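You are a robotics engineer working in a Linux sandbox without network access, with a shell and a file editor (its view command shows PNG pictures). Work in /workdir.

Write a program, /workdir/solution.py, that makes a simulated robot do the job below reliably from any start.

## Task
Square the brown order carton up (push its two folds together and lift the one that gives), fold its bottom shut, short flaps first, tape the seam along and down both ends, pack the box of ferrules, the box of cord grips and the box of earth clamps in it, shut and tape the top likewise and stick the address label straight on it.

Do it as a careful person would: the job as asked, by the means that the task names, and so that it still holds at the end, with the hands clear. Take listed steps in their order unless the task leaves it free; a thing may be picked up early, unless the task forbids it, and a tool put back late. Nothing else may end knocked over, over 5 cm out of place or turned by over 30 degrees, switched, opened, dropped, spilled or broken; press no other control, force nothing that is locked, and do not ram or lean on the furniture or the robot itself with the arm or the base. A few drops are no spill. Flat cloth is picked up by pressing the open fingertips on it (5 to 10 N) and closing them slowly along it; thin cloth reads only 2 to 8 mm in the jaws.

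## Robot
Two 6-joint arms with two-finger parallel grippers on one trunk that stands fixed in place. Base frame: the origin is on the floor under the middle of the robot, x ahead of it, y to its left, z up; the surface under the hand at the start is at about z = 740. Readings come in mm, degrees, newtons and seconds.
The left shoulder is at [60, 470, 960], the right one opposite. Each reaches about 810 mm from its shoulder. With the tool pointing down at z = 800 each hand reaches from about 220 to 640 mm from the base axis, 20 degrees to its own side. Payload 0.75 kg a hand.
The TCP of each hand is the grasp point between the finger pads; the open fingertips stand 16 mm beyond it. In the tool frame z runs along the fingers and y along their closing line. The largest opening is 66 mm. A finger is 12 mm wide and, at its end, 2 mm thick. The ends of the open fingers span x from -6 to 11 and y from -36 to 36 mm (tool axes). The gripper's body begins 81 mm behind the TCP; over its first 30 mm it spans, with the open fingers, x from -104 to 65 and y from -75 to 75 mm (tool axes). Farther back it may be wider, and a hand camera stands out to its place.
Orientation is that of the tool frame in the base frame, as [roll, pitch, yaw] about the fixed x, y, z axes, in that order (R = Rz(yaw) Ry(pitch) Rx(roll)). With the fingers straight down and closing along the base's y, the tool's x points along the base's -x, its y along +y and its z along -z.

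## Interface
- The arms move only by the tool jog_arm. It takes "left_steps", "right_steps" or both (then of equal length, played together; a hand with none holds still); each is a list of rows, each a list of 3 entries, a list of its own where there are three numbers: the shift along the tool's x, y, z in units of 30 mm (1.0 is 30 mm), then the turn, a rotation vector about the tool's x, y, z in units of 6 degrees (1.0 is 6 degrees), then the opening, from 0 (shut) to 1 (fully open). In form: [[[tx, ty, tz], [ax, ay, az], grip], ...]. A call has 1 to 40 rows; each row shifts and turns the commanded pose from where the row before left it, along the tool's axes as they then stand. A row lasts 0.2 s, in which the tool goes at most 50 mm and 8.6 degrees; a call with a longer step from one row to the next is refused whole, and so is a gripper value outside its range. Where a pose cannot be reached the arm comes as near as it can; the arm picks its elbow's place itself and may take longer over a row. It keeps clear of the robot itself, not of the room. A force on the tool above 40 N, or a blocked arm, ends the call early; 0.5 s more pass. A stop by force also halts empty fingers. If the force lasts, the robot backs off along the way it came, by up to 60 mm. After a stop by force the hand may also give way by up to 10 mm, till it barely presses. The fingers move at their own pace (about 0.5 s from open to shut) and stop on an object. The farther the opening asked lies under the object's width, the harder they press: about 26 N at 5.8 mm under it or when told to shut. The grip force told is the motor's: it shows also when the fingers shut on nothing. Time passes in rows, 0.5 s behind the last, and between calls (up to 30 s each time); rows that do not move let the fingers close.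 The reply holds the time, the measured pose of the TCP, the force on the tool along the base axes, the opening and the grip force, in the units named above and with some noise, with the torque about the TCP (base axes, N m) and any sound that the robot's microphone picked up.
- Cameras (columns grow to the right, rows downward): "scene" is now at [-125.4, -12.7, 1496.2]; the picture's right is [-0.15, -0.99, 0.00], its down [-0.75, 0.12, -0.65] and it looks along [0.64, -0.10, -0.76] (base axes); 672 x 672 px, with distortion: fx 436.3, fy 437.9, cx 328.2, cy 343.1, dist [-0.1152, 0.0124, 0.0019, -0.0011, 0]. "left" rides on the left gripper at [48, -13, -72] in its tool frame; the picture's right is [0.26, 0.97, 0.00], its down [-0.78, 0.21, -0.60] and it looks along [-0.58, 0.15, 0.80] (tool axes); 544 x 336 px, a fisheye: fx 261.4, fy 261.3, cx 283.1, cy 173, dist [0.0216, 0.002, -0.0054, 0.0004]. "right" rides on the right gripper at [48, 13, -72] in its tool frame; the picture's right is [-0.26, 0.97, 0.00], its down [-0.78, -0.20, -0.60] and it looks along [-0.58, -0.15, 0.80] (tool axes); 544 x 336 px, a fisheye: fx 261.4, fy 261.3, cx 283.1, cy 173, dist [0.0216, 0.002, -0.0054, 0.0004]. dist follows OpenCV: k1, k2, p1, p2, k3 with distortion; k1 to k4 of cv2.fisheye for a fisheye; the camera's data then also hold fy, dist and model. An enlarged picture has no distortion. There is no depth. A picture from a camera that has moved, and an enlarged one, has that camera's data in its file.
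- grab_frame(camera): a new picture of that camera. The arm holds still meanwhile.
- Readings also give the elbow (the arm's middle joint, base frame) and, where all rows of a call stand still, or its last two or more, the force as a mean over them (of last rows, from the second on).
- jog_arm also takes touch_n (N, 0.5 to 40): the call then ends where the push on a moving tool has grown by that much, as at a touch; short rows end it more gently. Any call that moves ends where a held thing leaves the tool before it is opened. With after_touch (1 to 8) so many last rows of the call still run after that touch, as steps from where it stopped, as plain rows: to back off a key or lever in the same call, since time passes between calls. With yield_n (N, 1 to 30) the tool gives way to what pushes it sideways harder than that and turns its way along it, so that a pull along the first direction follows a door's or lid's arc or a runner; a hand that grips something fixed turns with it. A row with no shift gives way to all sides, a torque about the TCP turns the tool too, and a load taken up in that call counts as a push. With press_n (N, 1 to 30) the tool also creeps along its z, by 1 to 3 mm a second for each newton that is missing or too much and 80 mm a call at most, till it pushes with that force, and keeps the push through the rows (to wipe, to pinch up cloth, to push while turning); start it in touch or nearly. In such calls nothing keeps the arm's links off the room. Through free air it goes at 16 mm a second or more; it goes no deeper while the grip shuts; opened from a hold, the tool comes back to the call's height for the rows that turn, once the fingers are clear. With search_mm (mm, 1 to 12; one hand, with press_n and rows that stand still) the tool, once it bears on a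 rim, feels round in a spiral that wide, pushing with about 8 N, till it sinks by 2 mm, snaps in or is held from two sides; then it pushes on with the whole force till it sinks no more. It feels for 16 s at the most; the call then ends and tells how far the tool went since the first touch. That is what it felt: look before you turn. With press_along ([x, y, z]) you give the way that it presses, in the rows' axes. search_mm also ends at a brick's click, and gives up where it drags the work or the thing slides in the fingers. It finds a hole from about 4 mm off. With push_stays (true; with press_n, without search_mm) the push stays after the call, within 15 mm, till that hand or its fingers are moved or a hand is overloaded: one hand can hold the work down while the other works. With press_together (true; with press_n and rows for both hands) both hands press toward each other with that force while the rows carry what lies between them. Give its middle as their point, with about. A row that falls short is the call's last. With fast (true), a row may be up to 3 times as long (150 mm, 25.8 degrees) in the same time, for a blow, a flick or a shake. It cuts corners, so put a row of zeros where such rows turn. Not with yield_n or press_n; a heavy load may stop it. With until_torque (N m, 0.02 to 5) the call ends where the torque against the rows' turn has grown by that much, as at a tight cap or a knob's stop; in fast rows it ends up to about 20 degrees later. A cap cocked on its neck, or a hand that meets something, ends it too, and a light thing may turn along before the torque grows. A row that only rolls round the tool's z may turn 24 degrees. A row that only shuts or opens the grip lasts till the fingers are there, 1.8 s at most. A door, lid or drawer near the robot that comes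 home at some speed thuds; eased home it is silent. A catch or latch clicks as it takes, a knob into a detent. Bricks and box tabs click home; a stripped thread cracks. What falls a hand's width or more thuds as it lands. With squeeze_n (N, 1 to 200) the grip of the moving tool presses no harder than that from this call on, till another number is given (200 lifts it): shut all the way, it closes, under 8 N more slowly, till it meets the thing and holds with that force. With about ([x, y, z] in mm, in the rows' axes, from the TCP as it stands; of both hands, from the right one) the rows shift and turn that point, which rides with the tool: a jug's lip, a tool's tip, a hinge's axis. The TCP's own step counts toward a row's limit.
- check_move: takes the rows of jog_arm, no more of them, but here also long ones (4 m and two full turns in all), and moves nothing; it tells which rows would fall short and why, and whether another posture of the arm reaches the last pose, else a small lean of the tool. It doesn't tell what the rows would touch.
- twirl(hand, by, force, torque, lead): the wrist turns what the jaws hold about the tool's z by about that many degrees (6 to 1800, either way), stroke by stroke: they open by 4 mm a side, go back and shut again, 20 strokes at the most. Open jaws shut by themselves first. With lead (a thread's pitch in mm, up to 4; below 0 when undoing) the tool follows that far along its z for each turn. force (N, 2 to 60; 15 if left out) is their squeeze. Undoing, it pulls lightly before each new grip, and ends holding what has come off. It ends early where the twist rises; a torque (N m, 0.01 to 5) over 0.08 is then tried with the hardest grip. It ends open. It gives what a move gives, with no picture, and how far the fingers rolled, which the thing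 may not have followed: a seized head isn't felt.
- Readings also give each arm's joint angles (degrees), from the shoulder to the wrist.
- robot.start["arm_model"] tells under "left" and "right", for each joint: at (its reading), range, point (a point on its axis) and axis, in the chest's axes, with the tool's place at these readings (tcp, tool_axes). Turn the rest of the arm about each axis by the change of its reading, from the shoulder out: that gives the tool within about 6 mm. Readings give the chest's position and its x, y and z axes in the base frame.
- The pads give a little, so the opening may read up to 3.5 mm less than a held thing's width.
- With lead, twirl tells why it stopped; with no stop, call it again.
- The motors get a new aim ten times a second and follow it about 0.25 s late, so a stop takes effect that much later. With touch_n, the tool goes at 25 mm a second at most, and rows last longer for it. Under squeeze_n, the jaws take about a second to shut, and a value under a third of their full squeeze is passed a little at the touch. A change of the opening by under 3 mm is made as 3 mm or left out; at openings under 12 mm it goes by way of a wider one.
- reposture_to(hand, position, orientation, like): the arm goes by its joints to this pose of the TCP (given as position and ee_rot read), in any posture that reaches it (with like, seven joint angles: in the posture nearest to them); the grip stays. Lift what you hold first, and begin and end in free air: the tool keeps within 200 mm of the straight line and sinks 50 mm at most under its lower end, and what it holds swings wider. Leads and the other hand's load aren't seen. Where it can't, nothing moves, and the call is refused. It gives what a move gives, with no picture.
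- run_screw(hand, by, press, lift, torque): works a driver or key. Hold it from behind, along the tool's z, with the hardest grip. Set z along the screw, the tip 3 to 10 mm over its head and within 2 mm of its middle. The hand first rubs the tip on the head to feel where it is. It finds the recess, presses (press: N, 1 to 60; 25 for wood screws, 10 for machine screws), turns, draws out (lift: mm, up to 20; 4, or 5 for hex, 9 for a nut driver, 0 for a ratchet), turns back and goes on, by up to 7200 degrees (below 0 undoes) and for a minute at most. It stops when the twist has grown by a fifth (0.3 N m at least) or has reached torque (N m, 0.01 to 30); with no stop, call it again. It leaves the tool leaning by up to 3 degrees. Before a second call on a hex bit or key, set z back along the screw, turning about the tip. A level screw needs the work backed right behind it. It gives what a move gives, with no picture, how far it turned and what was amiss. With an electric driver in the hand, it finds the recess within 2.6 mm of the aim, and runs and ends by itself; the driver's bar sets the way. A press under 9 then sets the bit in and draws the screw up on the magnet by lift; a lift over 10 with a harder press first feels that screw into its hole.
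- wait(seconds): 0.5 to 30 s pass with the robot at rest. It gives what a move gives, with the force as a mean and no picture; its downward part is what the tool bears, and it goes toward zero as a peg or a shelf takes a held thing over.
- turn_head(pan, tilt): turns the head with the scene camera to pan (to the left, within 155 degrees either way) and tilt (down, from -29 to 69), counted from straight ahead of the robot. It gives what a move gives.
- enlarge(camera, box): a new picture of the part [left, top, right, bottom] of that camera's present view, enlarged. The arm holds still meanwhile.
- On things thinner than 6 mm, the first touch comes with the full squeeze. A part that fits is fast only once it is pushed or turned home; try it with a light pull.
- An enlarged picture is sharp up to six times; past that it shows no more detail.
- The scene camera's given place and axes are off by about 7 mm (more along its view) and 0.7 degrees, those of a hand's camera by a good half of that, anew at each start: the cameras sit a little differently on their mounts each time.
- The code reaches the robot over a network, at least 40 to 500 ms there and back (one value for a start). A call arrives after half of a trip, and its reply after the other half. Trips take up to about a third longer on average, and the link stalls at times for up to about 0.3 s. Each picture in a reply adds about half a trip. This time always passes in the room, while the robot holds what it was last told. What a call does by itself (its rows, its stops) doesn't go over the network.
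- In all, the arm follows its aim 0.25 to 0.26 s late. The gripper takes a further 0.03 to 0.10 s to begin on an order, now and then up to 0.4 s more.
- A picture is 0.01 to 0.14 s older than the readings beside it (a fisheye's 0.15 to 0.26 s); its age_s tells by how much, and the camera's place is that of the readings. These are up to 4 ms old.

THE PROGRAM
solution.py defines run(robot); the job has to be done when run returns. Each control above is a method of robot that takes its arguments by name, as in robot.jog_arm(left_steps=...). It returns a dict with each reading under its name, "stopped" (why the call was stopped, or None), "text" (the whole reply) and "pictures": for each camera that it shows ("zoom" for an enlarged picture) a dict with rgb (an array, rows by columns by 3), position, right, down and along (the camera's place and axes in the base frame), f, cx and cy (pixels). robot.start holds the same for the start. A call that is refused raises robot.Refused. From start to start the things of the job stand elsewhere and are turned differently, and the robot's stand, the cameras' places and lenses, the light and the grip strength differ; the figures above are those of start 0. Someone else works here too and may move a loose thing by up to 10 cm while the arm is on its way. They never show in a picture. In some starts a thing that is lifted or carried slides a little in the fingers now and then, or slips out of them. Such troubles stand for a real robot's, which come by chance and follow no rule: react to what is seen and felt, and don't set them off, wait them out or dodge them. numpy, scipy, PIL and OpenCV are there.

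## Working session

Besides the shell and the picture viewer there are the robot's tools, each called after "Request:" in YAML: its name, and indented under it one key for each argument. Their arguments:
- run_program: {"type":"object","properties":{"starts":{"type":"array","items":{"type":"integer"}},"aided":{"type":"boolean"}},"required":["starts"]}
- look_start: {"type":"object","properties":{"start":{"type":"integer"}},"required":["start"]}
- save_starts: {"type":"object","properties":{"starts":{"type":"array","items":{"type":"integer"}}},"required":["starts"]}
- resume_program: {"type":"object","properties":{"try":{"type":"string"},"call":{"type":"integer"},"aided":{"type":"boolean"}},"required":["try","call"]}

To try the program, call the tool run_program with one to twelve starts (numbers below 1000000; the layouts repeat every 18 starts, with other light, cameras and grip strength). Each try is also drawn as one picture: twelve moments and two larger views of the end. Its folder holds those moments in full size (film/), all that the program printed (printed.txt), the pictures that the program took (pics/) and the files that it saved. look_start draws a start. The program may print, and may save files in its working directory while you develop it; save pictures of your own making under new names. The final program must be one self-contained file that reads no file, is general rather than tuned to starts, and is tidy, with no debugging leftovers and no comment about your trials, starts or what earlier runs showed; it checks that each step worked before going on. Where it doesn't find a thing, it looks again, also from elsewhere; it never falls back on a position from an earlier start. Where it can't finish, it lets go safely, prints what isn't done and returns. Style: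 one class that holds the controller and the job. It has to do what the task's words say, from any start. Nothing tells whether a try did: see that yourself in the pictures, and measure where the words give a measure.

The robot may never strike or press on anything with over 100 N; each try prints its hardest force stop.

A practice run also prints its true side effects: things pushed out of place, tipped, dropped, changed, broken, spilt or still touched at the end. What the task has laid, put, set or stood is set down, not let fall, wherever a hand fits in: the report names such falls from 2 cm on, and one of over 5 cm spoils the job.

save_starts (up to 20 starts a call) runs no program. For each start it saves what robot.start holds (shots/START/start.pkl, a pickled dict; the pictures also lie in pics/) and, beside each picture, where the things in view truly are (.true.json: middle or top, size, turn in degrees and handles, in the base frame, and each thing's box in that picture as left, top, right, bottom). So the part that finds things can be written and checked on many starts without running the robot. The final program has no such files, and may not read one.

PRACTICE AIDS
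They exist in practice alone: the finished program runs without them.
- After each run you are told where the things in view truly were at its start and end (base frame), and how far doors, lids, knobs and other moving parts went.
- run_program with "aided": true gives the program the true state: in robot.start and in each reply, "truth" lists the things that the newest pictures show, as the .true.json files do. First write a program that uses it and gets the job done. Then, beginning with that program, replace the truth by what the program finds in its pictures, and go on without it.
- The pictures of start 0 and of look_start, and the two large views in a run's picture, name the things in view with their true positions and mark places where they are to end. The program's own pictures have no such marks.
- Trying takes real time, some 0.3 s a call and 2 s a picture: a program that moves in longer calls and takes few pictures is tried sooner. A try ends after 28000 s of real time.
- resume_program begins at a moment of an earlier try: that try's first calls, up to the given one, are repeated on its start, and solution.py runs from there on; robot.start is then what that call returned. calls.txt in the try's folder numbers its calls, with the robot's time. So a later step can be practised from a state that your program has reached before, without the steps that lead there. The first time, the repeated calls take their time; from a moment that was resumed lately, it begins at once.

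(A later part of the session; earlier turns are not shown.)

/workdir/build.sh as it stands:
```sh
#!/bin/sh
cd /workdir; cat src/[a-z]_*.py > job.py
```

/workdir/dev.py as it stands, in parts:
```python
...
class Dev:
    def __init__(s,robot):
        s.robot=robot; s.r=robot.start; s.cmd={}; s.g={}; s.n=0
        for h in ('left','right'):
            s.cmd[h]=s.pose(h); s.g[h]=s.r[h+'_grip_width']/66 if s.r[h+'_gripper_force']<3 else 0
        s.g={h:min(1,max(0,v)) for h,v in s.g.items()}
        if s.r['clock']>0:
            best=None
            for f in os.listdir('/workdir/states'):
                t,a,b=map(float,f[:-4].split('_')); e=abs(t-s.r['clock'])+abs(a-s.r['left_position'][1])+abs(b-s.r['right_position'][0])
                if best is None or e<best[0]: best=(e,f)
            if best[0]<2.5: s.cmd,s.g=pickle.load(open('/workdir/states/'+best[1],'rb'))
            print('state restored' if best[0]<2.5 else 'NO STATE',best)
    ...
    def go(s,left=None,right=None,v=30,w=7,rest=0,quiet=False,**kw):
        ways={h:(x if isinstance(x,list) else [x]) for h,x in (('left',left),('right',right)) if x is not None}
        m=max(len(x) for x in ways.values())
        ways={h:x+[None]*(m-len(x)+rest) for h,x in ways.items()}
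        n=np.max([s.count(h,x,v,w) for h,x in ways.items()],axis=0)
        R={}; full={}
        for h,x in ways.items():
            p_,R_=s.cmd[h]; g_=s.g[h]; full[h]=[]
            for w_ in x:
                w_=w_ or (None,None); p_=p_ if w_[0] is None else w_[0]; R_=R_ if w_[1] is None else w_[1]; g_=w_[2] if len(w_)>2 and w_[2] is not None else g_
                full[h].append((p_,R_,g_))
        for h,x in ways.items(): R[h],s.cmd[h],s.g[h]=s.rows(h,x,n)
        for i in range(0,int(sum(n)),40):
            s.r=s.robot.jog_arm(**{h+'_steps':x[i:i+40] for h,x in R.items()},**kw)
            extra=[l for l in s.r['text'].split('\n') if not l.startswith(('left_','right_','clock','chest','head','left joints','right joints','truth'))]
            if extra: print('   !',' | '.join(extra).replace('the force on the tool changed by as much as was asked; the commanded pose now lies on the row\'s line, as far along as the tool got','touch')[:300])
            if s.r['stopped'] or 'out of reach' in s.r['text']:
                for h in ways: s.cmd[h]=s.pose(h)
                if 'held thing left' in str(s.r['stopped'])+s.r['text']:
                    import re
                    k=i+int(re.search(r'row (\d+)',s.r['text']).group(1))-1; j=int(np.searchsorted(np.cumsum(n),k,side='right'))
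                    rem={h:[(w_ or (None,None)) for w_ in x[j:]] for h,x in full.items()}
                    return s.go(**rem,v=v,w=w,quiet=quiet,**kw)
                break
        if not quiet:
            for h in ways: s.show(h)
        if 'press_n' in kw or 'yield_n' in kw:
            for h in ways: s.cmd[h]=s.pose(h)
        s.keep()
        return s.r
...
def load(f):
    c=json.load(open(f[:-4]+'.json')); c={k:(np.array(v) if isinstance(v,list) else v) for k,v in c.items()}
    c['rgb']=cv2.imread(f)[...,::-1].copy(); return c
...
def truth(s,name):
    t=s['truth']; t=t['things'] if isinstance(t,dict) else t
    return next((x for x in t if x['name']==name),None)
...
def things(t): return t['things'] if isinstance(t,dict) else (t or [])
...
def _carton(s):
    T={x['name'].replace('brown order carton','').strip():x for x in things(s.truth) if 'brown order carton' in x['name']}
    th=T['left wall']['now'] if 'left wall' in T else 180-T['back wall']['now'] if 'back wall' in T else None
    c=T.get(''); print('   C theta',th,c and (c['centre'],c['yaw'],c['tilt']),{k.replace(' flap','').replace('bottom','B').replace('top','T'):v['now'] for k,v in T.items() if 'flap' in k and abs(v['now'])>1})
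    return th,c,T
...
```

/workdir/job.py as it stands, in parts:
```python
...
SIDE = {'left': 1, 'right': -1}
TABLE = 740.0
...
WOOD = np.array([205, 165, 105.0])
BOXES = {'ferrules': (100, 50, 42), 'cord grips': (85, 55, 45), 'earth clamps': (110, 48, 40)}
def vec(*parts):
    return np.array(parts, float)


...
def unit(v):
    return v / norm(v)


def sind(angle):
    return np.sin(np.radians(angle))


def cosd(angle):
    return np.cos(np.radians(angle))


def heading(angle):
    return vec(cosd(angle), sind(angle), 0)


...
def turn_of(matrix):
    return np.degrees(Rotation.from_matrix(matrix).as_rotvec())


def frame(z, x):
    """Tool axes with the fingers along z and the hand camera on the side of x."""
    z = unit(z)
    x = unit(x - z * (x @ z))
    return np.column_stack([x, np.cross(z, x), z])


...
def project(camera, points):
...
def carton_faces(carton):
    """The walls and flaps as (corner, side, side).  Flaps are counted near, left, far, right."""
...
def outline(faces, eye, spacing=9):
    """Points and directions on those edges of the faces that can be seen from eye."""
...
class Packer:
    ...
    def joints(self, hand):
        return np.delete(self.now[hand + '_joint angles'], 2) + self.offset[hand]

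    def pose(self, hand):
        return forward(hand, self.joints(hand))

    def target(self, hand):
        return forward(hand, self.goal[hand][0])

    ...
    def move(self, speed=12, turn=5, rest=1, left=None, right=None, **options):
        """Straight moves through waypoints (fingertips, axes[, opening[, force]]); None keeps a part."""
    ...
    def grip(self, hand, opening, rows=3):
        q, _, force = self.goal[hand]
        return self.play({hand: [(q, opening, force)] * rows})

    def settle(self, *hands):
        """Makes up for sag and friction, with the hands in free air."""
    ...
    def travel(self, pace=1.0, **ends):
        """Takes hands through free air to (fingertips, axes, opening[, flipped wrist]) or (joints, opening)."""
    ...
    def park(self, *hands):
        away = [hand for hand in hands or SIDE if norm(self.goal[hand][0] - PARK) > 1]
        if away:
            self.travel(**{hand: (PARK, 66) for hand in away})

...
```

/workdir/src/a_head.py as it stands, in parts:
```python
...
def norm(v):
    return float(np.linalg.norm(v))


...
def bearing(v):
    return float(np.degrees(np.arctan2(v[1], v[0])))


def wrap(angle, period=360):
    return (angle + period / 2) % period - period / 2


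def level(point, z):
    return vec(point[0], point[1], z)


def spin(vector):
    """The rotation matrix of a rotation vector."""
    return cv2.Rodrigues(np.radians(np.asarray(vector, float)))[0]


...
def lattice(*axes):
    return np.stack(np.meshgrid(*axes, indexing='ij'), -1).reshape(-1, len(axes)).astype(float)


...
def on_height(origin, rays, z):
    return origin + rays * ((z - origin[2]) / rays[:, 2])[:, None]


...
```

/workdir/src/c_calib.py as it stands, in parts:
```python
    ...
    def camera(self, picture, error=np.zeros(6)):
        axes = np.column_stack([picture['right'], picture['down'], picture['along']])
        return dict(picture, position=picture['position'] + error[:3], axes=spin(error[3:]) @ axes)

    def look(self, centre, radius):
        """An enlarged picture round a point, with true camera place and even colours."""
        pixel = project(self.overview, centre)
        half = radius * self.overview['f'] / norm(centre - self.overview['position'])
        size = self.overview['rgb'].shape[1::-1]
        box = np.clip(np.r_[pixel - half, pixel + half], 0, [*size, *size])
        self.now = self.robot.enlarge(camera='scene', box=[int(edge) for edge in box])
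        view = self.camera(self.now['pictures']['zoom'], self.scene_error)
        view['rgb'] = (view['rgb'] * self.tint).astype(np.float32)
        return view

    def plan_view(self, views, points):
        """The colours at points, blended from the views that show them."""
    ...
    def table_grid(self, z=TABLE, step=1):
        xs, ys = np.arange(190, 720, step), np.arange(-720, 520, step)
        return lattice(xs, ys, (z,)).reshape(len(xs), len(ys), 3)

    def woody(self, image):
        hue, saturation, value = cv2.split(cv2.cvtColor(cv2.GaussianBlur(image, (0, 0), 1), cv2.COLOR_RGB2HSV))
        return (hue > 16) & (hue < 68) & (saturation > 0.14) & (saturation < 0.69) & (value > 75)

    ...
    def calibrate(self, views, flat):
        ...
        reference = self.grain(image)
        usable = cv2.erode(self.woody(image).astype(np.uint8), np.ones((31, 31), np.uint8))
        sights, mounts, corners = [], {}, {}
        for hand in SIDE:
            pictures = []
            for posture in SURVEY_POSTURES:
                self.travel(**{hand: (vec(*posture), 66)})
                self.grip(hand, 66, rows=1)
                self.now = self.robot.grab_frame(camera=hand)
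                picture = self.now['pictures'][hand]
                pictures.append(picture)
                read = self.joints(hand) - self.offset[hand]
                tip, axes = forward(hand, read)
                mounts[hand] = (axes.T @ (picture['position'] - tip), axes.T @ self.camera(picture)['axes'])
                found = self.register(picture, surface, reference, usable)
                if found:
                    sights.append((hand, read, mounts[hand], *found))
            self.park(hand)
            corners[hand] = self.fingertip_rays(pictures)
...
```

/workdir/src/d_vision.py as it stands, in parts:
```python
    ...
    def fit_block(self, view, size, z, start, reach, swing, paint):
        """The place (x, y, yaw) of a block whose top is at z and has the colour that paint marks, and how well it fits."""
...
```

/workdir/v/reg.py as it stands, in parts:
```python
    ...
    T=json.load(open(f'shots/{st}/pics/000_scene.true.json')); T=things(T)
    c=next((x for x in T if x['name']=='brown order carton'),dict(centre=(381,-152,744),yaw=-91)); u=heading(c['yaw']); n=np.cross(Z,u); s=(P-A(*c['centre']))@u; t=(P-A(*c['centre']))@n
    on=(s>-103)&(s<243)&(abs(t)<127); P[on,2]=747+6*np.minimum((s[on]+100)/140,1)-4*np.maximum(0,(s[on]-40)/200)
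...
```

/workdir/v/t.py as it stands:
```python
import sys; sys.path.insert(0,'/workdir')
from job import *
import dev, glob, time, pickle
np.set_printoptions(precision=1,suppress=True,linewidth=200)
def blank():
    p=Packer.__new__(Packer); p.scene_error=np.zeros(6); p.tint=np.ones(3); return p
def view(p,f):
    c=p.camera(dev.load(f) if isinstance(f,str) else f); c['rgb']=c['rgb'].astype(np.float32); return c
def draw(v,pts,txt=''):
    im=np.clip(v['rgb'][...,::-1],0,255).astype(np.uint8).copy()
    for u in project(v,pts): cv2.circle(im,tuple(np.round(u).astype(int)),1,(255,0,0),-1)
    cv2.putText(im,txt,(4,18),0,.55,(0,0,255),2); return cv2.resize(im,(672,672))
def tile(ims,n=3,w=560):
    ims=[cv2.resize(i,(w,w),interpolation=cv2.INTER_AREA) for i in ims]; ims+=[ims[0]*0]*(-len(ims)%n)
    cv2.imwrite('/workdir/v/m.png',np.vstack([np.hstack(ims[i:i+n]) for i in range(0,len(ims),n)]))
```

View /workdir/v/m.png

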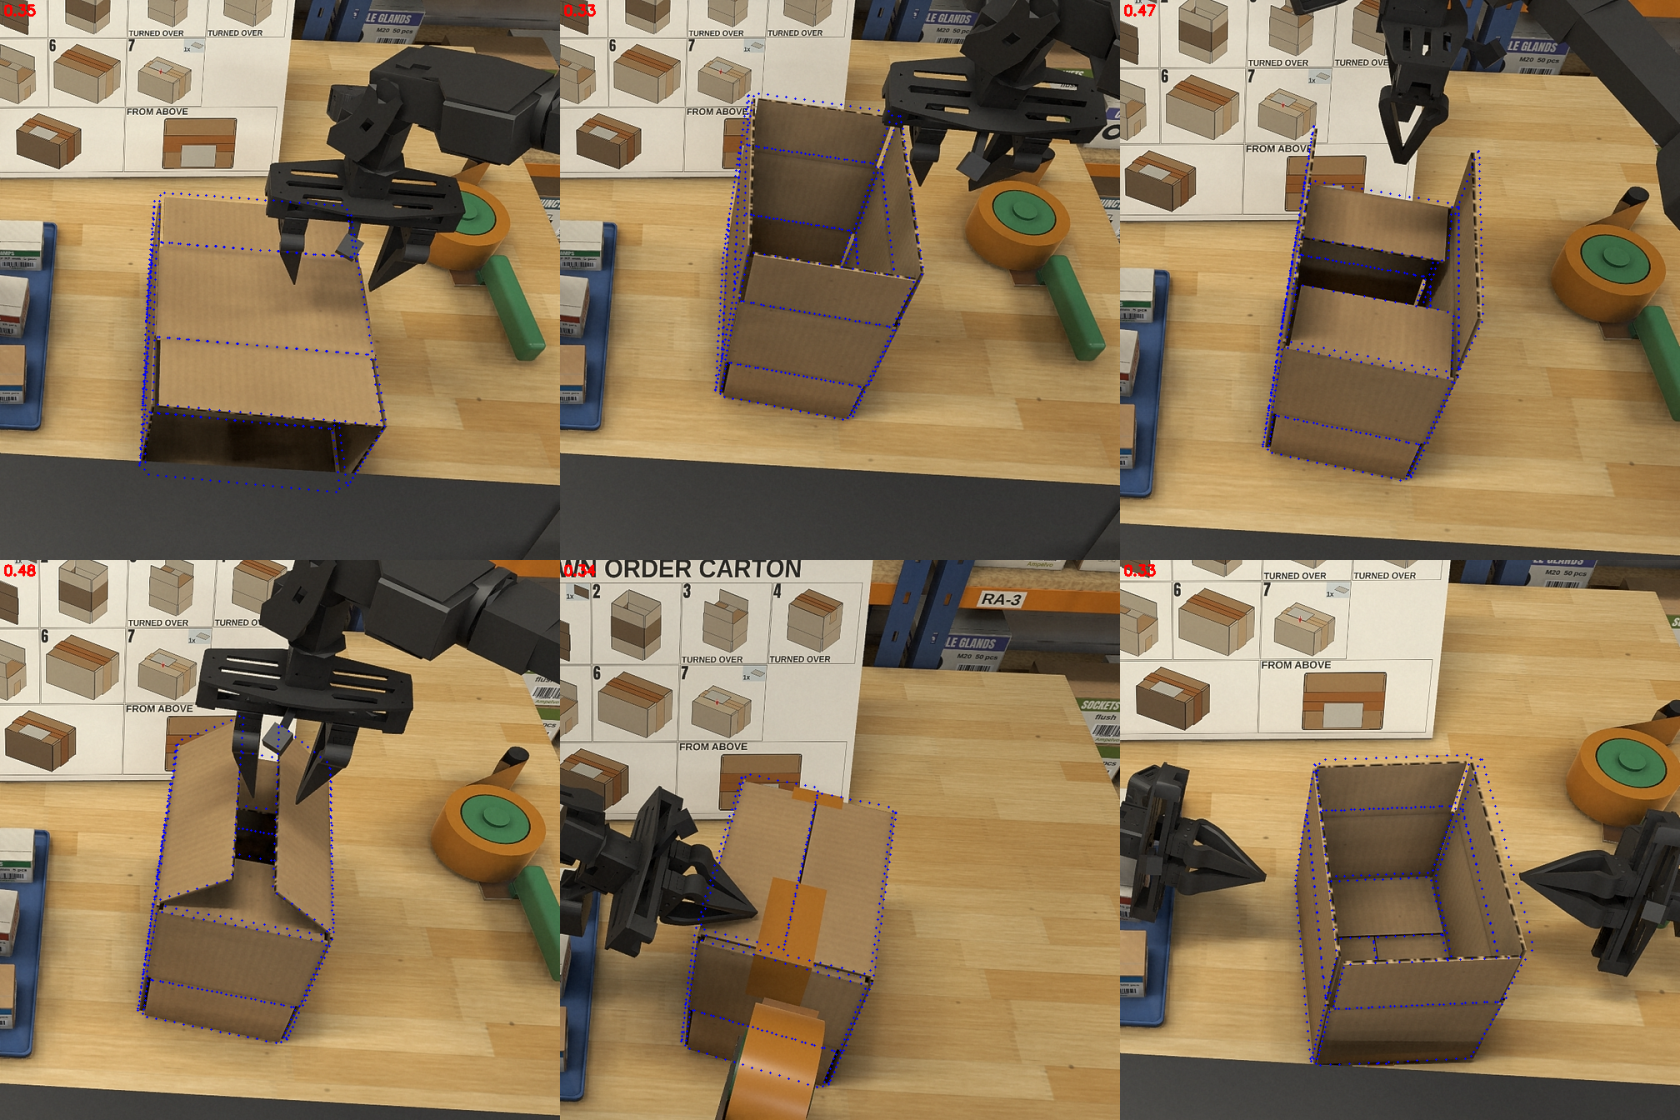

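```bash
cd /workdir; cat > src/e_survey.py <<'E'
    def colours(self, image):
        """Masks of the colours by which the things are known."""
        smooth = cv2.GaussianBlur(image, (0, 0), 1)
        hue, saturation, value = cv2.split(cv2.cvtColor(smooth, cv2.COLOR_RGB2HSV))
        masks = {'blue': (abs(hue - 220) < 25) & (saturation > 0.35) & (value > 35),
                 'green': (abs(hue - 135) < 42) & (saturation > 0.28) & (value > 35),
                 'orange': (abs(hue - 29) < 12) & (saturation > 0.68) & (value > 60),
                 'white': (saturation < 0.3) & (value > 140),
                 'brown': (abs(hue - 31) < 12) & (abs(saturation - 0.45) < 0.17) & (value > 70),
                 'wood': (abs(hue - 36) < 14) & (abs(saturation - 0.5) < 0.18) & (value > 70),
                 'dark': value < 95}
        return {name: mask.astype(np.float32) for name, mask in masks.items()}

    def blobs(self, mask, grid, least, bridge=3):
        """The patches of a mask as arrays of places, the largest first."""
        closed = cv2.morphologyEx(mask.astype(np.uint8), cv2.MORPH_CLOSE, np.ones((bridge, bridge)))
        _, labels, stats, _ = cv2.connectedComponentsWithStats(cv2.morphologyEx(closed, cv2.MORPH_OPEN, np.ones((3, 3))))
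        return [grid[labels == label] for label in np.argsort(-stats[1:, 4]) + 1 if stats[label, 4] >= least]

    def rectangle(self, places):
        """Middle, heading of the long side, length and width of the rectangle round some places."""
        middle, (first, second), yaw = cv2.minAreaRect(places[:, :2].astype(np.float32))
        return vec(*middle, places[0, 2]), wrap(yaw + 90 * (first < second), 180), max(first, second), min(first, second)

    def find_gun(self, views):
        """The middle and heading of the lying tape gun, from its green hub and handle."""
        grid = self.table_grid(794)
        masks = self.colours(self.plan_view(views, grid))
        patches = self.blobs(masks['green'], grid, 1200)
        eye = views[0]['position']
        for hub, handle in itertools.permutations(patches[:6], 2):
            middle, _, length, width = self.rectangle(hub)
            rear = on_height(eye, handle - eye, 775).mean(0)
            if 45 < width and length < 85 and self.rectangle(handle)[2] > 90 and abs(norm((middle - rear)[:2]) - 130) < 22:
                yaw = bearing(hub.mean(0) - rear) - 10.4
                return {'centre': level(hub.mean(0) - spin(Z * yaw) @ vec(35, 7.5, 0), 769), 'yaw': yaw}
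        return None

    def find_tray(self, views):
        grid = self.table_grid(748)
        for patch in self.blobs(self.colours(self.plan_view(views, grid))['blue'], grid, 5000, bridge=9):
            middle, yaw, length, width = self.rectangle(patch)
            if 230 < length < 330 and 120 < width < 175:
                return {'centre': middle, 'yaw': yaw}
        return None

    def find_label(self, views):
        """The middle of the label on its feeder and the heading from its free end into the feeder."""
        grid = self.table_grid(815)
        masks = self.colours(self.plan_view(views, grid))
        for patch in self.blobs(masks['white'], grid, 3000, bridge=7):
            middle, yaw, length, width = self.rectangle(patch)
            if abs(length - 100) < 12 and abs(width - 64) < 10:
                beside = middle + lattice((-15, 10, 35), (-43, 43), (0,)) @ spin(Z * yaw).T
                if self.colours(self.plan_view(views, beside[None]))['dark'].mean() > 0.5:
                    return {'centre': middle, 'yaw': yaw}
        return None

    def find_bounds(self, views, lane):
        """Where the free table begins and ends ahead of the robot, across a lane of y."""
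        xs, ys = np.arange(190, 800, 2), np.linspace(*lane, 60)
        masks = self.colours(self.plan_view(views, lattice(xs, ys, (TABLE,)).reshape(len(xs), len(ys), 3)))
        near = np.flatnonzero(np.convolve(masks['wood'].mean(1) > 0.7, np.ones(8), 'valid') == 8)
        far = np.flatnonzero((masks['white'].mean(1) > 0.12) & (xs > 480))
        return xs[near[0]] if len(near) else None, xs[far[0]] if len(far) else xs[-1]

    def find_box(self, view, name, start, reach, swing, z=744):
        size = BOXES[name]
        paint = self.colours(view['rgb'])['brown' if name == 'ferrules' else 'white']
        place, quality = self.fit_block(view, size, z + size[2], start, reach, swing, paint)
        return {'centre': level(place, z + size[2]), 'yaw': wrap(place[2], 180), 'quality': quality}

    def white_balance(self, views):
        """The gains that give the bare table its usual colour."""
        image = self.plan_view(views, self.table_grid(step=4))
        wood = image[self.woody(image)]
        return WOOD / np.median(wood[wood.sum(1) > np.percentile(wood.sum(1), 45)], axis=0)

E
./build.sh; cat > v/t2.py <<'E'
from t import *
p=blank(); ims=[]
for st in (0,3,10):
    D=pickle.load(open(f'/workdir/runs/077_start{st}/cal.pkl','rb')); V=[view(p,c) for c in D['scene'][1:]]
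    g=p.white_balance(V); print(st,g*100)
    for v in V: v['rgb']=(v['rgb']*g).astype(np.float32)
    t=time.time(); gun,tray,lab=p.find_gun(V),p.find_tray(V),p.find_label(V); print(gun,tray,lab,p.find_bounds(V,(gun['centre'][1]+100,tray['centre'][1]-100)),time.time()-t)
    print([(x['name'],x['centre'],x['yaw']) for x in dev.things(D['truth']) if x['name'] in('green tape gun','order tray','address label','carton leaflet')])
    M=p.plan_view(V,p.table_grid(760)); m=p.colours(M); K=np.zeros_like(M)
    for n,c in dict(wood=(120,100,40),brown=(160,80,60),dark=(50,50,50),blue=(0,0,255),green=(0,255,0),orange=(255,140,0),white=(255,255,255)).items(): K[m[n]>0]=c
    ims.append(np.hstack([M[::-1,::-1],K[::-1,::-1]]))
cv2.imwrite('m.png',cv2.resize(np.clip(np.vstack(ims),0,255).astype(np.uint8)[...,::-1],None,fx=.7,fy=.7,interpolation=cv2.INTER_AREA))
E
cd v; python3 t2.py
```

```text
0 [111.9 116.1 113.2]
{'centre': array([ 490.7, -540.5,  769. ]), 'yaw': 3.5720599351535185} {'centre': array([386.7,  15.1, 748. ]), 'yaw': 1.2364076375961304} {'centre': array([475. , 184.8, 815. ]), 'yaw': -2.7263107299804688} (np.int64(220), np.int64(592)) 2.0174202919006348
[('address label', [476.0, 187.0, 815.0], -93.0), ('green tape gun', [485.0, -535.0, 769.0], 3.0)]
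3 [112.2 109.1 107.2]
{'centre': array([ 499.7, -451.5,  769. ]), 'yaw': 3.33205780184416} {'centre': array([385.5, 120. , 748. ]), 'yaw': 0.0} {'centre': array([465.1, 269. , 815. ]), 'yaw': 2.385944128036499} (np.int64(216), np.int64(626)) 1.8568968772888184
[('address label', [470.0, 266.0, 815.0], -87.0), ('green tape gun', [511.0, -467.0, 769.0], 3.0)]
10 [98.5 97.8 92.9]
{'centre': array([ 491.7, -541.5,  769. ]), 'yaw': 0.8911931212989366} {'centre': array([447.5,  38. , 748. ]), 'yaw': 0.0} {'centre': array([504.2, 206.4, 815. ]), 'yaw': -6.340187072753906} (np.int64(216), np.int64(648)) 1.9269847869873047
[('address label', [509.0, 208.0, 815.0], -97.0), ('green tape gun', [486.0, -535.0, 769.0], -1.0)]
```

View /workdir/v/m.png

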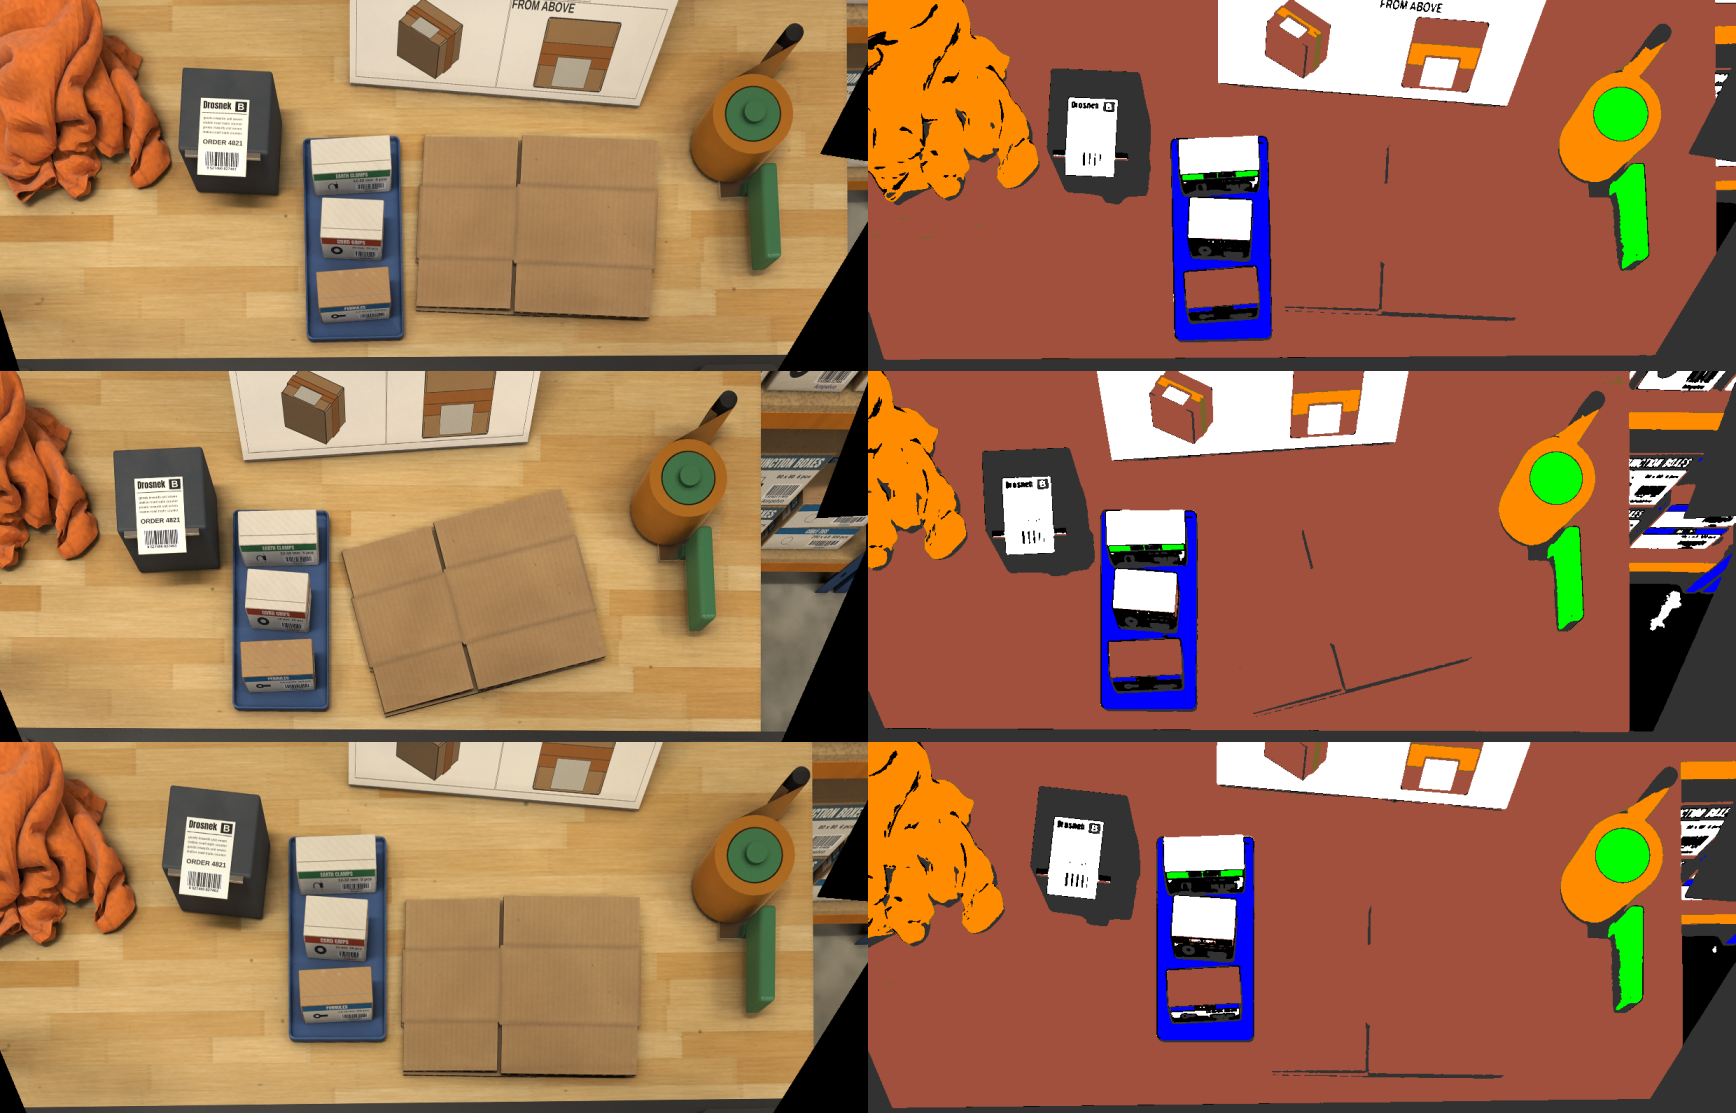

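```bash
cd /workdir; python3 - <<'E'
s=open('src/e_survey.py').read()
a=s.index("    def find_bounds"); b=s.index("    def find_box")
s=s[:a]+'''    def find_surroundings(self, views):
        """The table's near edge, and the leaflet and the cloth as obstacles."""
        grid = self.table_grid(step=2)
        masks = self.colours(self.plan_view(views, grid))
        lane = (grid[0, :, 1] > self.gun['centre'][1] + 100) & (grid[0, :, 1] < self.tray['centre'][1] - 100)
        self.near = grid[np.argmax(np.convolve(masks['wood'][:, lane].mean(1) > 0.8, np.ones(8), 'valid') == 8), 0, 0]
        self.far = grid[-1, 0, 0]
        for patch in self.blobs(masks['white'] * (grid[..., 0] > 480), grid, 1500)[:1]:
            ends = [patch[np.argmin(patch @ vec(1, side * 0.7, 0))] for side in (1, -1)]
            if norm(ends[1] - ends[0]) > 250:
                yaw = bearing(ends[1] - ends[0]) - 90
                self.far = min(end[0] for end in ends)
                for back in (0, 30, 60, 90):
                    top = level((ends[0] + ends[1]) / 2 + (back + 60) * heading(yaw), 800 + 2.3 * back)
                    self.obstacles[f'leaflet {back}'] = (top, yaw, 60, 212)
        for patch in self.blobs(masks['orange'] * (grid[..., 1] > self.tray['centre'][1]), grid, 1000)[:1]:
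            corner = patch.min(0)
            self.obstacles['cloth'] = (level(corner + (130, 120, 0), 855), 0, 150, 130)

'''+s[b:]
s+='''    def table_views(self):
        return [self.look(vec(450, y, TABLE), 250) for y in (-530, -240, 50, 340)]

    def mark_obstacles(self):
        self.obstacles['tray'] = (level(self.tray['centre'], 791), self.tray['yaw'], 146, 71)
        self.obstacles['feeder'] = (level(self.label['centre'] + 22 * heading(self.label['yaw']), 817),
                                    self.label['yaw'], 72, 61)
        self.obstacles['gun'] = (level(self.gun['centre'], 799), self.gun['yaw'], 155, 64)

    def locate(self, loose=None, reach=30, swing=12, **expected):
        """Finds the carton near where it is expected, or else farther off."""
        guess = dict(self.carton, **expected)
        best = None
        for reach, swing in ((reach, swing), (130, 44)):
            height = TABLE + (5 if guess['angle'] < 10 else 100)
            view = self.look(level(guess['centre'], height), 190 + reach)
            fit = self.fit_carton(view, guess, reach, swing, loose or {})
            best = fit if best is None or fit[1] > best[1] else best
            if best[1] > 0.3:
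                break
        if best[1] < 0.17:
            raise RuntimeError('the carton is not to be seen as expected')
        self.carton, self.view = best[0], view
        faces = carton_faces(self.carton)
        corners = np.vstack([faces[:, 0], faces[:, 0] + faces[:, 2], faces.sum(1)])
        extent = abs((corners - self.carton['centre']) @ spin(Z * self.carton['yaw'])).max(0)
        self.obstacles['carton'] = (level(self.carton['centre'], extent[2]), self.carton['yaw'], *extent[:2])
        return self.carton

    def survey(self):
        """Finds all things of the job and calibrates the arms against the scene camera."""
        self.park()
        for _ in range(3):
            line = vec(420, -120, 800) - self.robot.start['pictures']['scene']['position']
            self.robot.turn_head(pan=bearing(line), tilt=float(np.degrees(np.arcsin(-unit(line)[2]))))
            self.now = self.robot.grab_frame(camera='scene')
            self.overview = self.camera(self.now['pictures']['scene'])
            self.tint = self.tint * self.white_balance([dict(self.overview, rgb=(self.overview['rgb'] * self.tint))])
            views = self.table_views()
            self.gun, self.tray, self.label = self.find_gun(views), self.find_tray(views), self.find_label(views)
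            if not (self.gun and self.tray and self.label):
                continue
            self.carton = {'lie': 'tube', 'angle': 2, 'flaps': [0] * 4, 'yaw': 0,
                           'centre': level((self.gun['centre'] + self.tray['centre']) / 2, 0)}
            if self.calibrate(views, self.locate(reach=130, swing=32)):
                break
        else:
            raise RuntimeError('the things of the job could not be made out')
        views = [dict(view, **{key: self.camera(self.overview, self.scene_error)[key] for key in ('position', 'axes')})
                 for view in views]
        self.gun, self.tray, self.label = (self.find_gun(views) or self.gun, self.find_tray(views) or self.tray,
                                           self.find_label(views) or self.label)
        self.find_surroundings(views)
        self.mark_obstacles()
        del self.obstacles['unknown']
        self.locate()

'''
s=s.replace("dict(self.overview, rgb=(self.overview['rgb'] * self.tint))","dict(self.overview, rgb=self.overview['rgb'] * self.tint)")
open('src/e_survey.py','w').write(s)
s=open('src/c_calib.py').read()
s=s.replace("np.arange(190, 720, step)","np.arange(190, 780, step)")
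open('src/c_calib.py','w').write(s)
E
./build.sh
cat > harness.py <<'E'
import sys, os, pickle, time, traceback, glob
import numpy as np, cv2
import job
from job import *
np.set_printoptions(precision=1, suppress=True, linewidth=220, legacy='1.25')
class Spy:
    def __init__(s,robot,d): s.r=robot; s.d=d; s.start=robot.start; s.Refused=robot.Refused
    def __getattr__(s,n):
        f=getattr(s.r,n)
        def g(**k):
            d=s.d; d.calls+=1
            try: r=f(**k)
            except s.r.Refused as e: print('   ! refused',n,str(e)[:160]); raise
            if r.get('pictures') and 'truth' in r:
                t=r['truth']; d.truth={x['name']:x for x in (t['things'] if isinstance(t,dict) else t)}
            extra=[l for l in r['text'].split('\n') if l.startswith(('stopped','heard','right hand out','left hand out')) or 'reach' in l]
            if extra: print(f'   ! #{d.calls}',' | '.join(extra).split('; the commanded')[0].replace('the force on the tool changed by as much as was asked','touch')[:170]+(' '+extra[-1] if len(extra)>1 and extra[-1].startswith('heard') else ''))
            return r
        return g
class Dev(Packer):
    def __init__(s,robot):
        s.calls=0; s.truth={}; s.stage=0
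        super().__init__(Spy(robot,s))
        if s.now['clock']>0:
            k=s.key(); f=min(glob.glob('/workdir/ck/*.pkl'),key=lambda f:sum(abs(float(a)-float(b)) for a,b in zip(f[12:-4].split('_'),k.split('_'))))
            now=s.now; s.__dict__.update(pickle.load(open(f,'rb'))); s.now=now; print('resumed',f[12:],k,'stage',s.stage)
    def key(s): return '%.1f_%.0f_%.0f_%.0f'%(s.now['clock'],*s.now['left_position'][:2],s.now['right_position'][0])
    def keep(s,name=''):
        d={k:v for k,v in s.__dict__.items() if k not in('robot','now','view')}
        if 'overview' in d: d['overview']=dict(d['overview'],rgb=np.zeros(d['overview']['rgb'].shape[:2],bool))
        pickle.dump(d,open(f'/workdir/ck/{s.key()}.pkl','wb')); print(f'== {name} done: call {s.calls} t={s.now["clock"]:.0f}',flush=True)
    def tell(s,h):
        p,R=s.pose(h); c,Rc=s.target(h)
        print(f"   #{s.calls} {h[0].upper()}",p,'err',p-c,turn_of(R@Rc.T),'w',s.width(h),s.now[h+'_gripper_force'],'q',s.joints(h).round().astype(int))
    def true_carton(s):
        T={k.replace('brown order carton','').strip():v for k,v in s.truth.items() if k.startswith('brown order carton')}
        o=''; c=T.get(''); th=T['left wall']['now'] if 'left wall' in T else 180-T['back wall']['now'] if 'back wall' in T else None
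        if c:
            f=vec(*c['centre']); lie=s.carton['lie']; t=th or s.carton['angle']
            if c['tilt']<45: y=c['yaw']+90; C=f+70*cosd(t)*heading(c['yaw'])
            elif lie=='side': y=np.nan; C=f-72*Y
            else:
                y=wrap(c['yaw'],180); C=f-72*np.cross(Z,heading(y))+70*cosd(t)*heading(c['yaw'])
            o=f"err {(s.carton['centre']-C)[:2]} {s.carton['yaw']-y:.1f} z{f[2]:.0f} tilt {c['tilt']}"
        return o+f' th {th} '+' '.join(f"{k[0]}{k.split()[1][0].upper()}{v['now']:.0f}" for k,v in sorted(T.items()) if 'flap' in k and abs(v['now'])>3)
    def fit_carton(s,view,guess,reach,swing,loose):
        k,q=super().fit_carton(view,guess,reach,swing,loose); old=getattr(s,'carton',None); s.carton=k
        print(f"   #{s.calls} {k['lie']}",k['centre'][:2],f"yaw {k['yaw']:.1f} ang {k['angle']:.0f}",np.round(k['flaps']).astype(int),f'q{q:.2f} |',s.true_carton()); s.carton=old
        s.draw(view,outline(carton_faces(k),view['position'])[0]); return k,q
    def draw(s,view,pts,name=''):
        im=np.clip(view['rgb'][...,::-1],0,255).astype(np.uint8).copy()
        for u in project(view,pts): cv2.circle(im,tuple(int(x) for x in np.round(u)),1,(255,0,0),-1)
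        cv2.imwrite(f'fit{s.calls:04d}{name}.jpg',im)
    def calibrate(s,views,flat):
        pickle.dump([dict(v,rgb=np.clip(v['rgb'],0,255).astype(np.uint8)) for v in views],open('views.pkl','wb'))
        r=super().calibrate(views,flat); print('   cal',r,s.scene_error,s.offset['left'],s.offset['right']); return r
    def survey(s):
        super().survey(); print('   gun',s.gun['centre'][:2],round(s.gun['yaw']),'tray',s.tray['centre'][:2],round(s.tray['yaw']),'label',s.label['centre'][:2],round(s.label['yaw']),'near/far',s.near,s.far,'cloth' in s.obstacles)
    def go(s,stages):
        for i,(name,f) in enumerate(stages):
            if i<s.stage: continue
            try: f()
            except Exception:
                print('FAILED',name,traceback.format_exc(limit=-3)[-600:]); [s.tell(h) for h in SIDE]; return False
            s.stage=i+1; s.keep(name)
        return True
E
mkdir -p ck; cat > solution.py <<'E'
import sys; sys.path.insert(0,'/workdir')
from harness import *
def label(d):
    L=d.label['centre']; e=heading(d.label['yaw']); f=np.cross(Z,e)
    def see(at=None):
        d.look(L if at is None else at,150); print('     ',d.truth.get('address label')); d.tell('left')
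    g=spin(-35*Z)@e; t=28
    R=frame(g*cosd(t)-Z*sind(t),-np.cross(Z,g))
    P=L-36*e+18*f
    d.travel(left=(P-45*g+10*Z,R,24)); d.settle('left'); see(); d.robot.grab_frame(camera='left')
    d.move(6,left=(P,R)); see()
    d.grip('left',0,5); see(); d.robot.grab_frame(camera='left')
    d.move(4,left=(P+15*Z-10*e,R)); see()
    d.move(6,left=(P+50*Z-50*e,R)); see()
    d.move(10,left=(P+100*Z-90*e,R)); see(P+100*Z-50*e); d.robot.grab_frame(camera='left')
def run(robot):
    d=Dev(robot); d.go([('survey',d.survey),('label',lambda:label(d))])
E
```

```text
(no output)
```

Request:
run_program:
  starts: [3]
  aided: true

```text
start 3: the program crashed; ended at 21 s after 13 calls; force stops 0; side effects: none; picture: runs/078_start3/film.png
truly, at the start (base frame, mm): brown order carton middle [385.0, -100.0, 742.0], turned -75.0 degrees; box of ferrules middle [299.0, 115.0, 765.0], turned -87.0 degrees; brown order carton inside top [337.0, -113.0, 813.0], turned -75.0 degrees; box of cord grips middle [391.0, 115.0, 766.0], turned -94.0 degrees; box of earth clamps middle [483.0, 115.0, 764.0], turned -88.0 degrees; address label middle [470.0, 266.0, 815.0], turned -87.0 degrees; order tray middle [391.0, 115.0, 745.0], turned -90.0 degrees; brown order carton left bottom flap middle [293.0, -93.0, 748.0], turned to 0.0 degrees (shut 90.0, open 0.0); brown order carton front bottom flap middle [297.0, -124.0, 742.0], turned to 0.0 degrees (shut 90.0, open 0.0); brown order carton left wall middle [377.0, -71.0, 748.0], turned to 2.0 degrees (shut 90.0, open 0.0); label feeder middle [503.0, 268.0, 777.0], turned -87.0 degrees; brown order carton left top flap middle [462.0, -48.0, 748.0], turned to 0.0 degrees (shut 90.0, open 0.0); brown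 order carton back bottom flap middle [333.0, -259.0, 751.0], turned to 0.0 degrees (shut 90.0, open 0.0); brown order carton front top flap middle [473.0, -76.0, 742.0], turned to 0.0 degrees (shut 90.0, open 0.0); brown order carton back wall middle [421.0, -235.0, 751.0], turned to 178.0 degrees (shut 90.0, open 0.0); brown order carton back top flap middle [510.0, -211.0, 751.0], turned to 0.0 degrees (shut 90.0, open 0.0)
truly, at the end (base frame, mm): brown order carton middle [385.0, -100.0, 742.0], turned -75.0 degrees; box of ferrules middle [299.0, 115.0, 765.0], turned -87.0 degrees; brown order carton inside top [337.0, -113.0, 813.0], turned -75.0 degrees; box of cord grips middle [391.0, 115.0, 766.0], turned -94.0 degrees; box of earth clamps middle [483.0, 115.0, 764.0], turned -88.0 degrees; address label middle [470.0, 266.0, 815.0], turned -87.0 degrees; brown order carton left wall middle [377.0, -71.0, 748.0], turned to 2.0 degrees (shut 90.0, open 0.0); brown order carton left bottom flap middle [293.0, -93.0, 748.0], turned to 0.0 degrees (shut 90.0, open 0.0); brown order carton left top flap middle [462.0, -48.0, 748.0], turned to 0.0 degrees (shut 90.0, open 0.0); order tray middle [391.0, 115.0, 745.0], turned -90.0 degrees; brown order carton front bottom flap middle [297.0, -124.0, 742.0], turned to 0.0 degrees (shut 90.0, open 0.0); brown order carton front top flap middle [473.0, -76.0, 742.0], turned to 0.0 degrees (shut 90.0, open 0.0); brown order carton back wall middle [421.0, -235.0, 751.0], turned to 178.0 degrees (shut 90.0, open 0.0); brown order carton back bottom flap middle [333.0, -259.0, 751.0], turned to 0.0 degrees (shut 90.0, open 0.0); brown order carton back top flap middle [510.0, -211.0, 751.0], turned to 0.0 degrees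 (shut 90.0, open 0.0); label feeder middle [503.0, 268.0, 777.0], turned -87.0 degrees
truly, parts that move: brown order carton left bottom flap turns from 90 (shut) to 0 (open) degrees: 0 at the start, 0 to 0 on the way, 0 at the end; brown order carton front bottom flap turns from 90 (shut) to 0 (open) degrees: 0 at the start, 0 to 0 on the way, 0 at the end; brown order carton left wall turns from 90 (shut) to 0 (open) degrees: 2 at the start, 2 to 2 on the way, 2 at the end; brown order carton left top flap turns from 90 (shut) to 0 (open) degrees: 0 at the start, 0 to 0 on the way, 0 at the end; brown order carton back bottom flap turns from 90 (shut) to 0 (open) degrees: 0 at the start, 0 to 0 on the way, 0 at the end; brown order carton front top flap turns from 90 (shut) to 0 (open) degrees: 0 at the start, 0 to 0 on the way, 0 at the end; brown order carton back wall turns from 90 (shut) to 0 (open) degrees: 178 at the start, 178 to 178 on the way, 178 at the end; brown order carton back top flap turns from 90 (shut) to 0 (open) degrees: 0 at the start, 0 to 0 on the way, 0 at the end
self.offset[hand]
           ~~~~~~~~~~~^^^^^^
  File "/workdir/job.py", line 264, in joints
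    return np.delete(self.now[hand + '_joint angles'], 2) + self.offset[hand]
                     ~~~~~~~~^^^^^^^^^^^^^^^^^^^^^^^^
KeyError: 'left_joint angles'

Traceback (most recent call last):
  File "/workdir/harness.py", line 62, in go
    try: f()
         ~^^
  File "/workdir/harness.py", line 58, in survey
    super().survey(); print('   gun',s.gun['centre'][:2],round(s.gun['yaw']),'tray',s.tray['centre'][:2],round(s.tray['yaw']),'label',s.label['centre'][:2],round(s.label['yaw']),'near/far',s.near,s.far,'cloth' in s.obstacles)
    ~~~~~~~~~~~~~~^^
  File "/workdir/job.py", line 835, in survey
    if self.calibrate(views, self.locate(reach=130, swing=32)):
       ~~~~~~~~~~~~~~^^^^^^^^^^^^^^^^^^^^^^^^^^^^^^^^^^^^^^^^^
  File "/workdir/harness.py", line 56, in calibrate
    r=super().calibrate(views,flat); print('   cal',r,s.scene_error,s.offset['left'],s.offset['right']); return r
  File "/workdir/job.py", line 588, in calibrate
    read = self.joints(hand) - self.offset[hand]
           ~~~~~~~~~~~^^^^^^
  File "/workdir/job.py", line 264, in joints
    return np.delete(self.now[hand + '_joint angles'], 2) + self.offset[hand]
                     ~~~~~~~~^^^^^^^^^^^^^^^^^^^^^^^^
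KeyError: 'left_joint angles'

During handling of the above exception, another exception occurred:

Traceback (most recent call last):
  File "solution.py", line 17, in run
    d=Dev(robot); d.go([('survey',d.survey),('label',lambda:label(d))])
                  ~~~~^^^^^^^^^^^^^^^^^^^^^^^^^^^^^^^^^^^^^^^^^^^^^^^^^
  File "/workdir/harness.py", line 64, in go
    print('FAILED',name,traceback.format_exc(limit=-3)[-600:]); [s.tell(h) for h in SIDE]; return False
                                                                 ~~~~~~^^^
  File "/workdir/harness.py", line 33, in tell
    p,R=s.pose(h); c,Rc=s.target(h)
        ~~~~~~^^^
  File "/workdir/job.py", line 267, in pose
    return forward(hand, self.joints(hand))
                         ~~~~~~~~~~~^^^^^^
  File "/workdir/job.py", line 264, in joints
    return np.delete(self.now[hand + '_joint angles'], 2) + self.offset[hand]
                     ~~~~~~~~^^^^^^^^^^^^^^^^^^^^^^^^
KeyError: 'left_joint angles'
```

```bash
cd /workdir; head -c 600 runs/078_start3/printed.txt; python3 - <<'E'
s=open('src/c_calib.py').read()
s=s.replace('''        self.now = self.robot.enlarge(camera='scene', box=[int(edge) for edge in box])
        view = self.camera(self.now['pictures']['zoom'], self.scene_error)
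''','''        reply = self.robot.enlarge(camera='scene', box=[int(edge) for edge in box])
        view = self.camera(reply['pictures']['zoom'], self.scene_error)
''').replace('''                self.now = self.robot.grab_frame(camera=hand)
                picture = self.now['pictures'][hand]
''','''                picture = self.robot.grab_frame(camera=hand)['pictures'][hand]
''')
open('src/c_calib.py','w').write(s)
s=open('src/e_survey.py').read()
s=s.replace('''            self.now = self.robot.grab_frame(camera='scene')
            self.overview = self.camera(self.now['pictures']['scene'])
''','''            self.overview = self.camera(self.robot.grab_frame(camera='scene')['pictures']['scene'])
''')
open('src/e_survey.py','w').write(s)
s=open('harness.py').read()
s=s.replace("    def keep(s,name=''):\n","    def keep(s,name=''):\n        s.now=s.robot.wait(seconds=.5)\n")
open('harness.py','w').write(s)
E
./build.sh
```

```text
   #10 tube [ 401.1 -159.8] yaw 15.1 ang 2 [0 0 0 0] q0.34 | err [-2.   7.8] 0.1 z742 tilt 0 th 2.0 
FAILED survey Traceback (most recent call last):
  File "/workdir/harness.py", line 56, in calibrate
    r=super().calibrate(views,flat); print('   cal',r,s.scene_error,s.offset['left'],s.offset['right']); return r
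  File "/workdir/job.py", line 588, in calibrate
    read = self.joints(hand) - self.offset[hand]
           ~~~~~~~~~~~^^^^^^
  File "/workdir/job.py", line 264, in joints
    return np.delete(self.now[hand + '_joint angles'], 2) + self.offset[hand]
                     ~~~~~~~~^^^^
```

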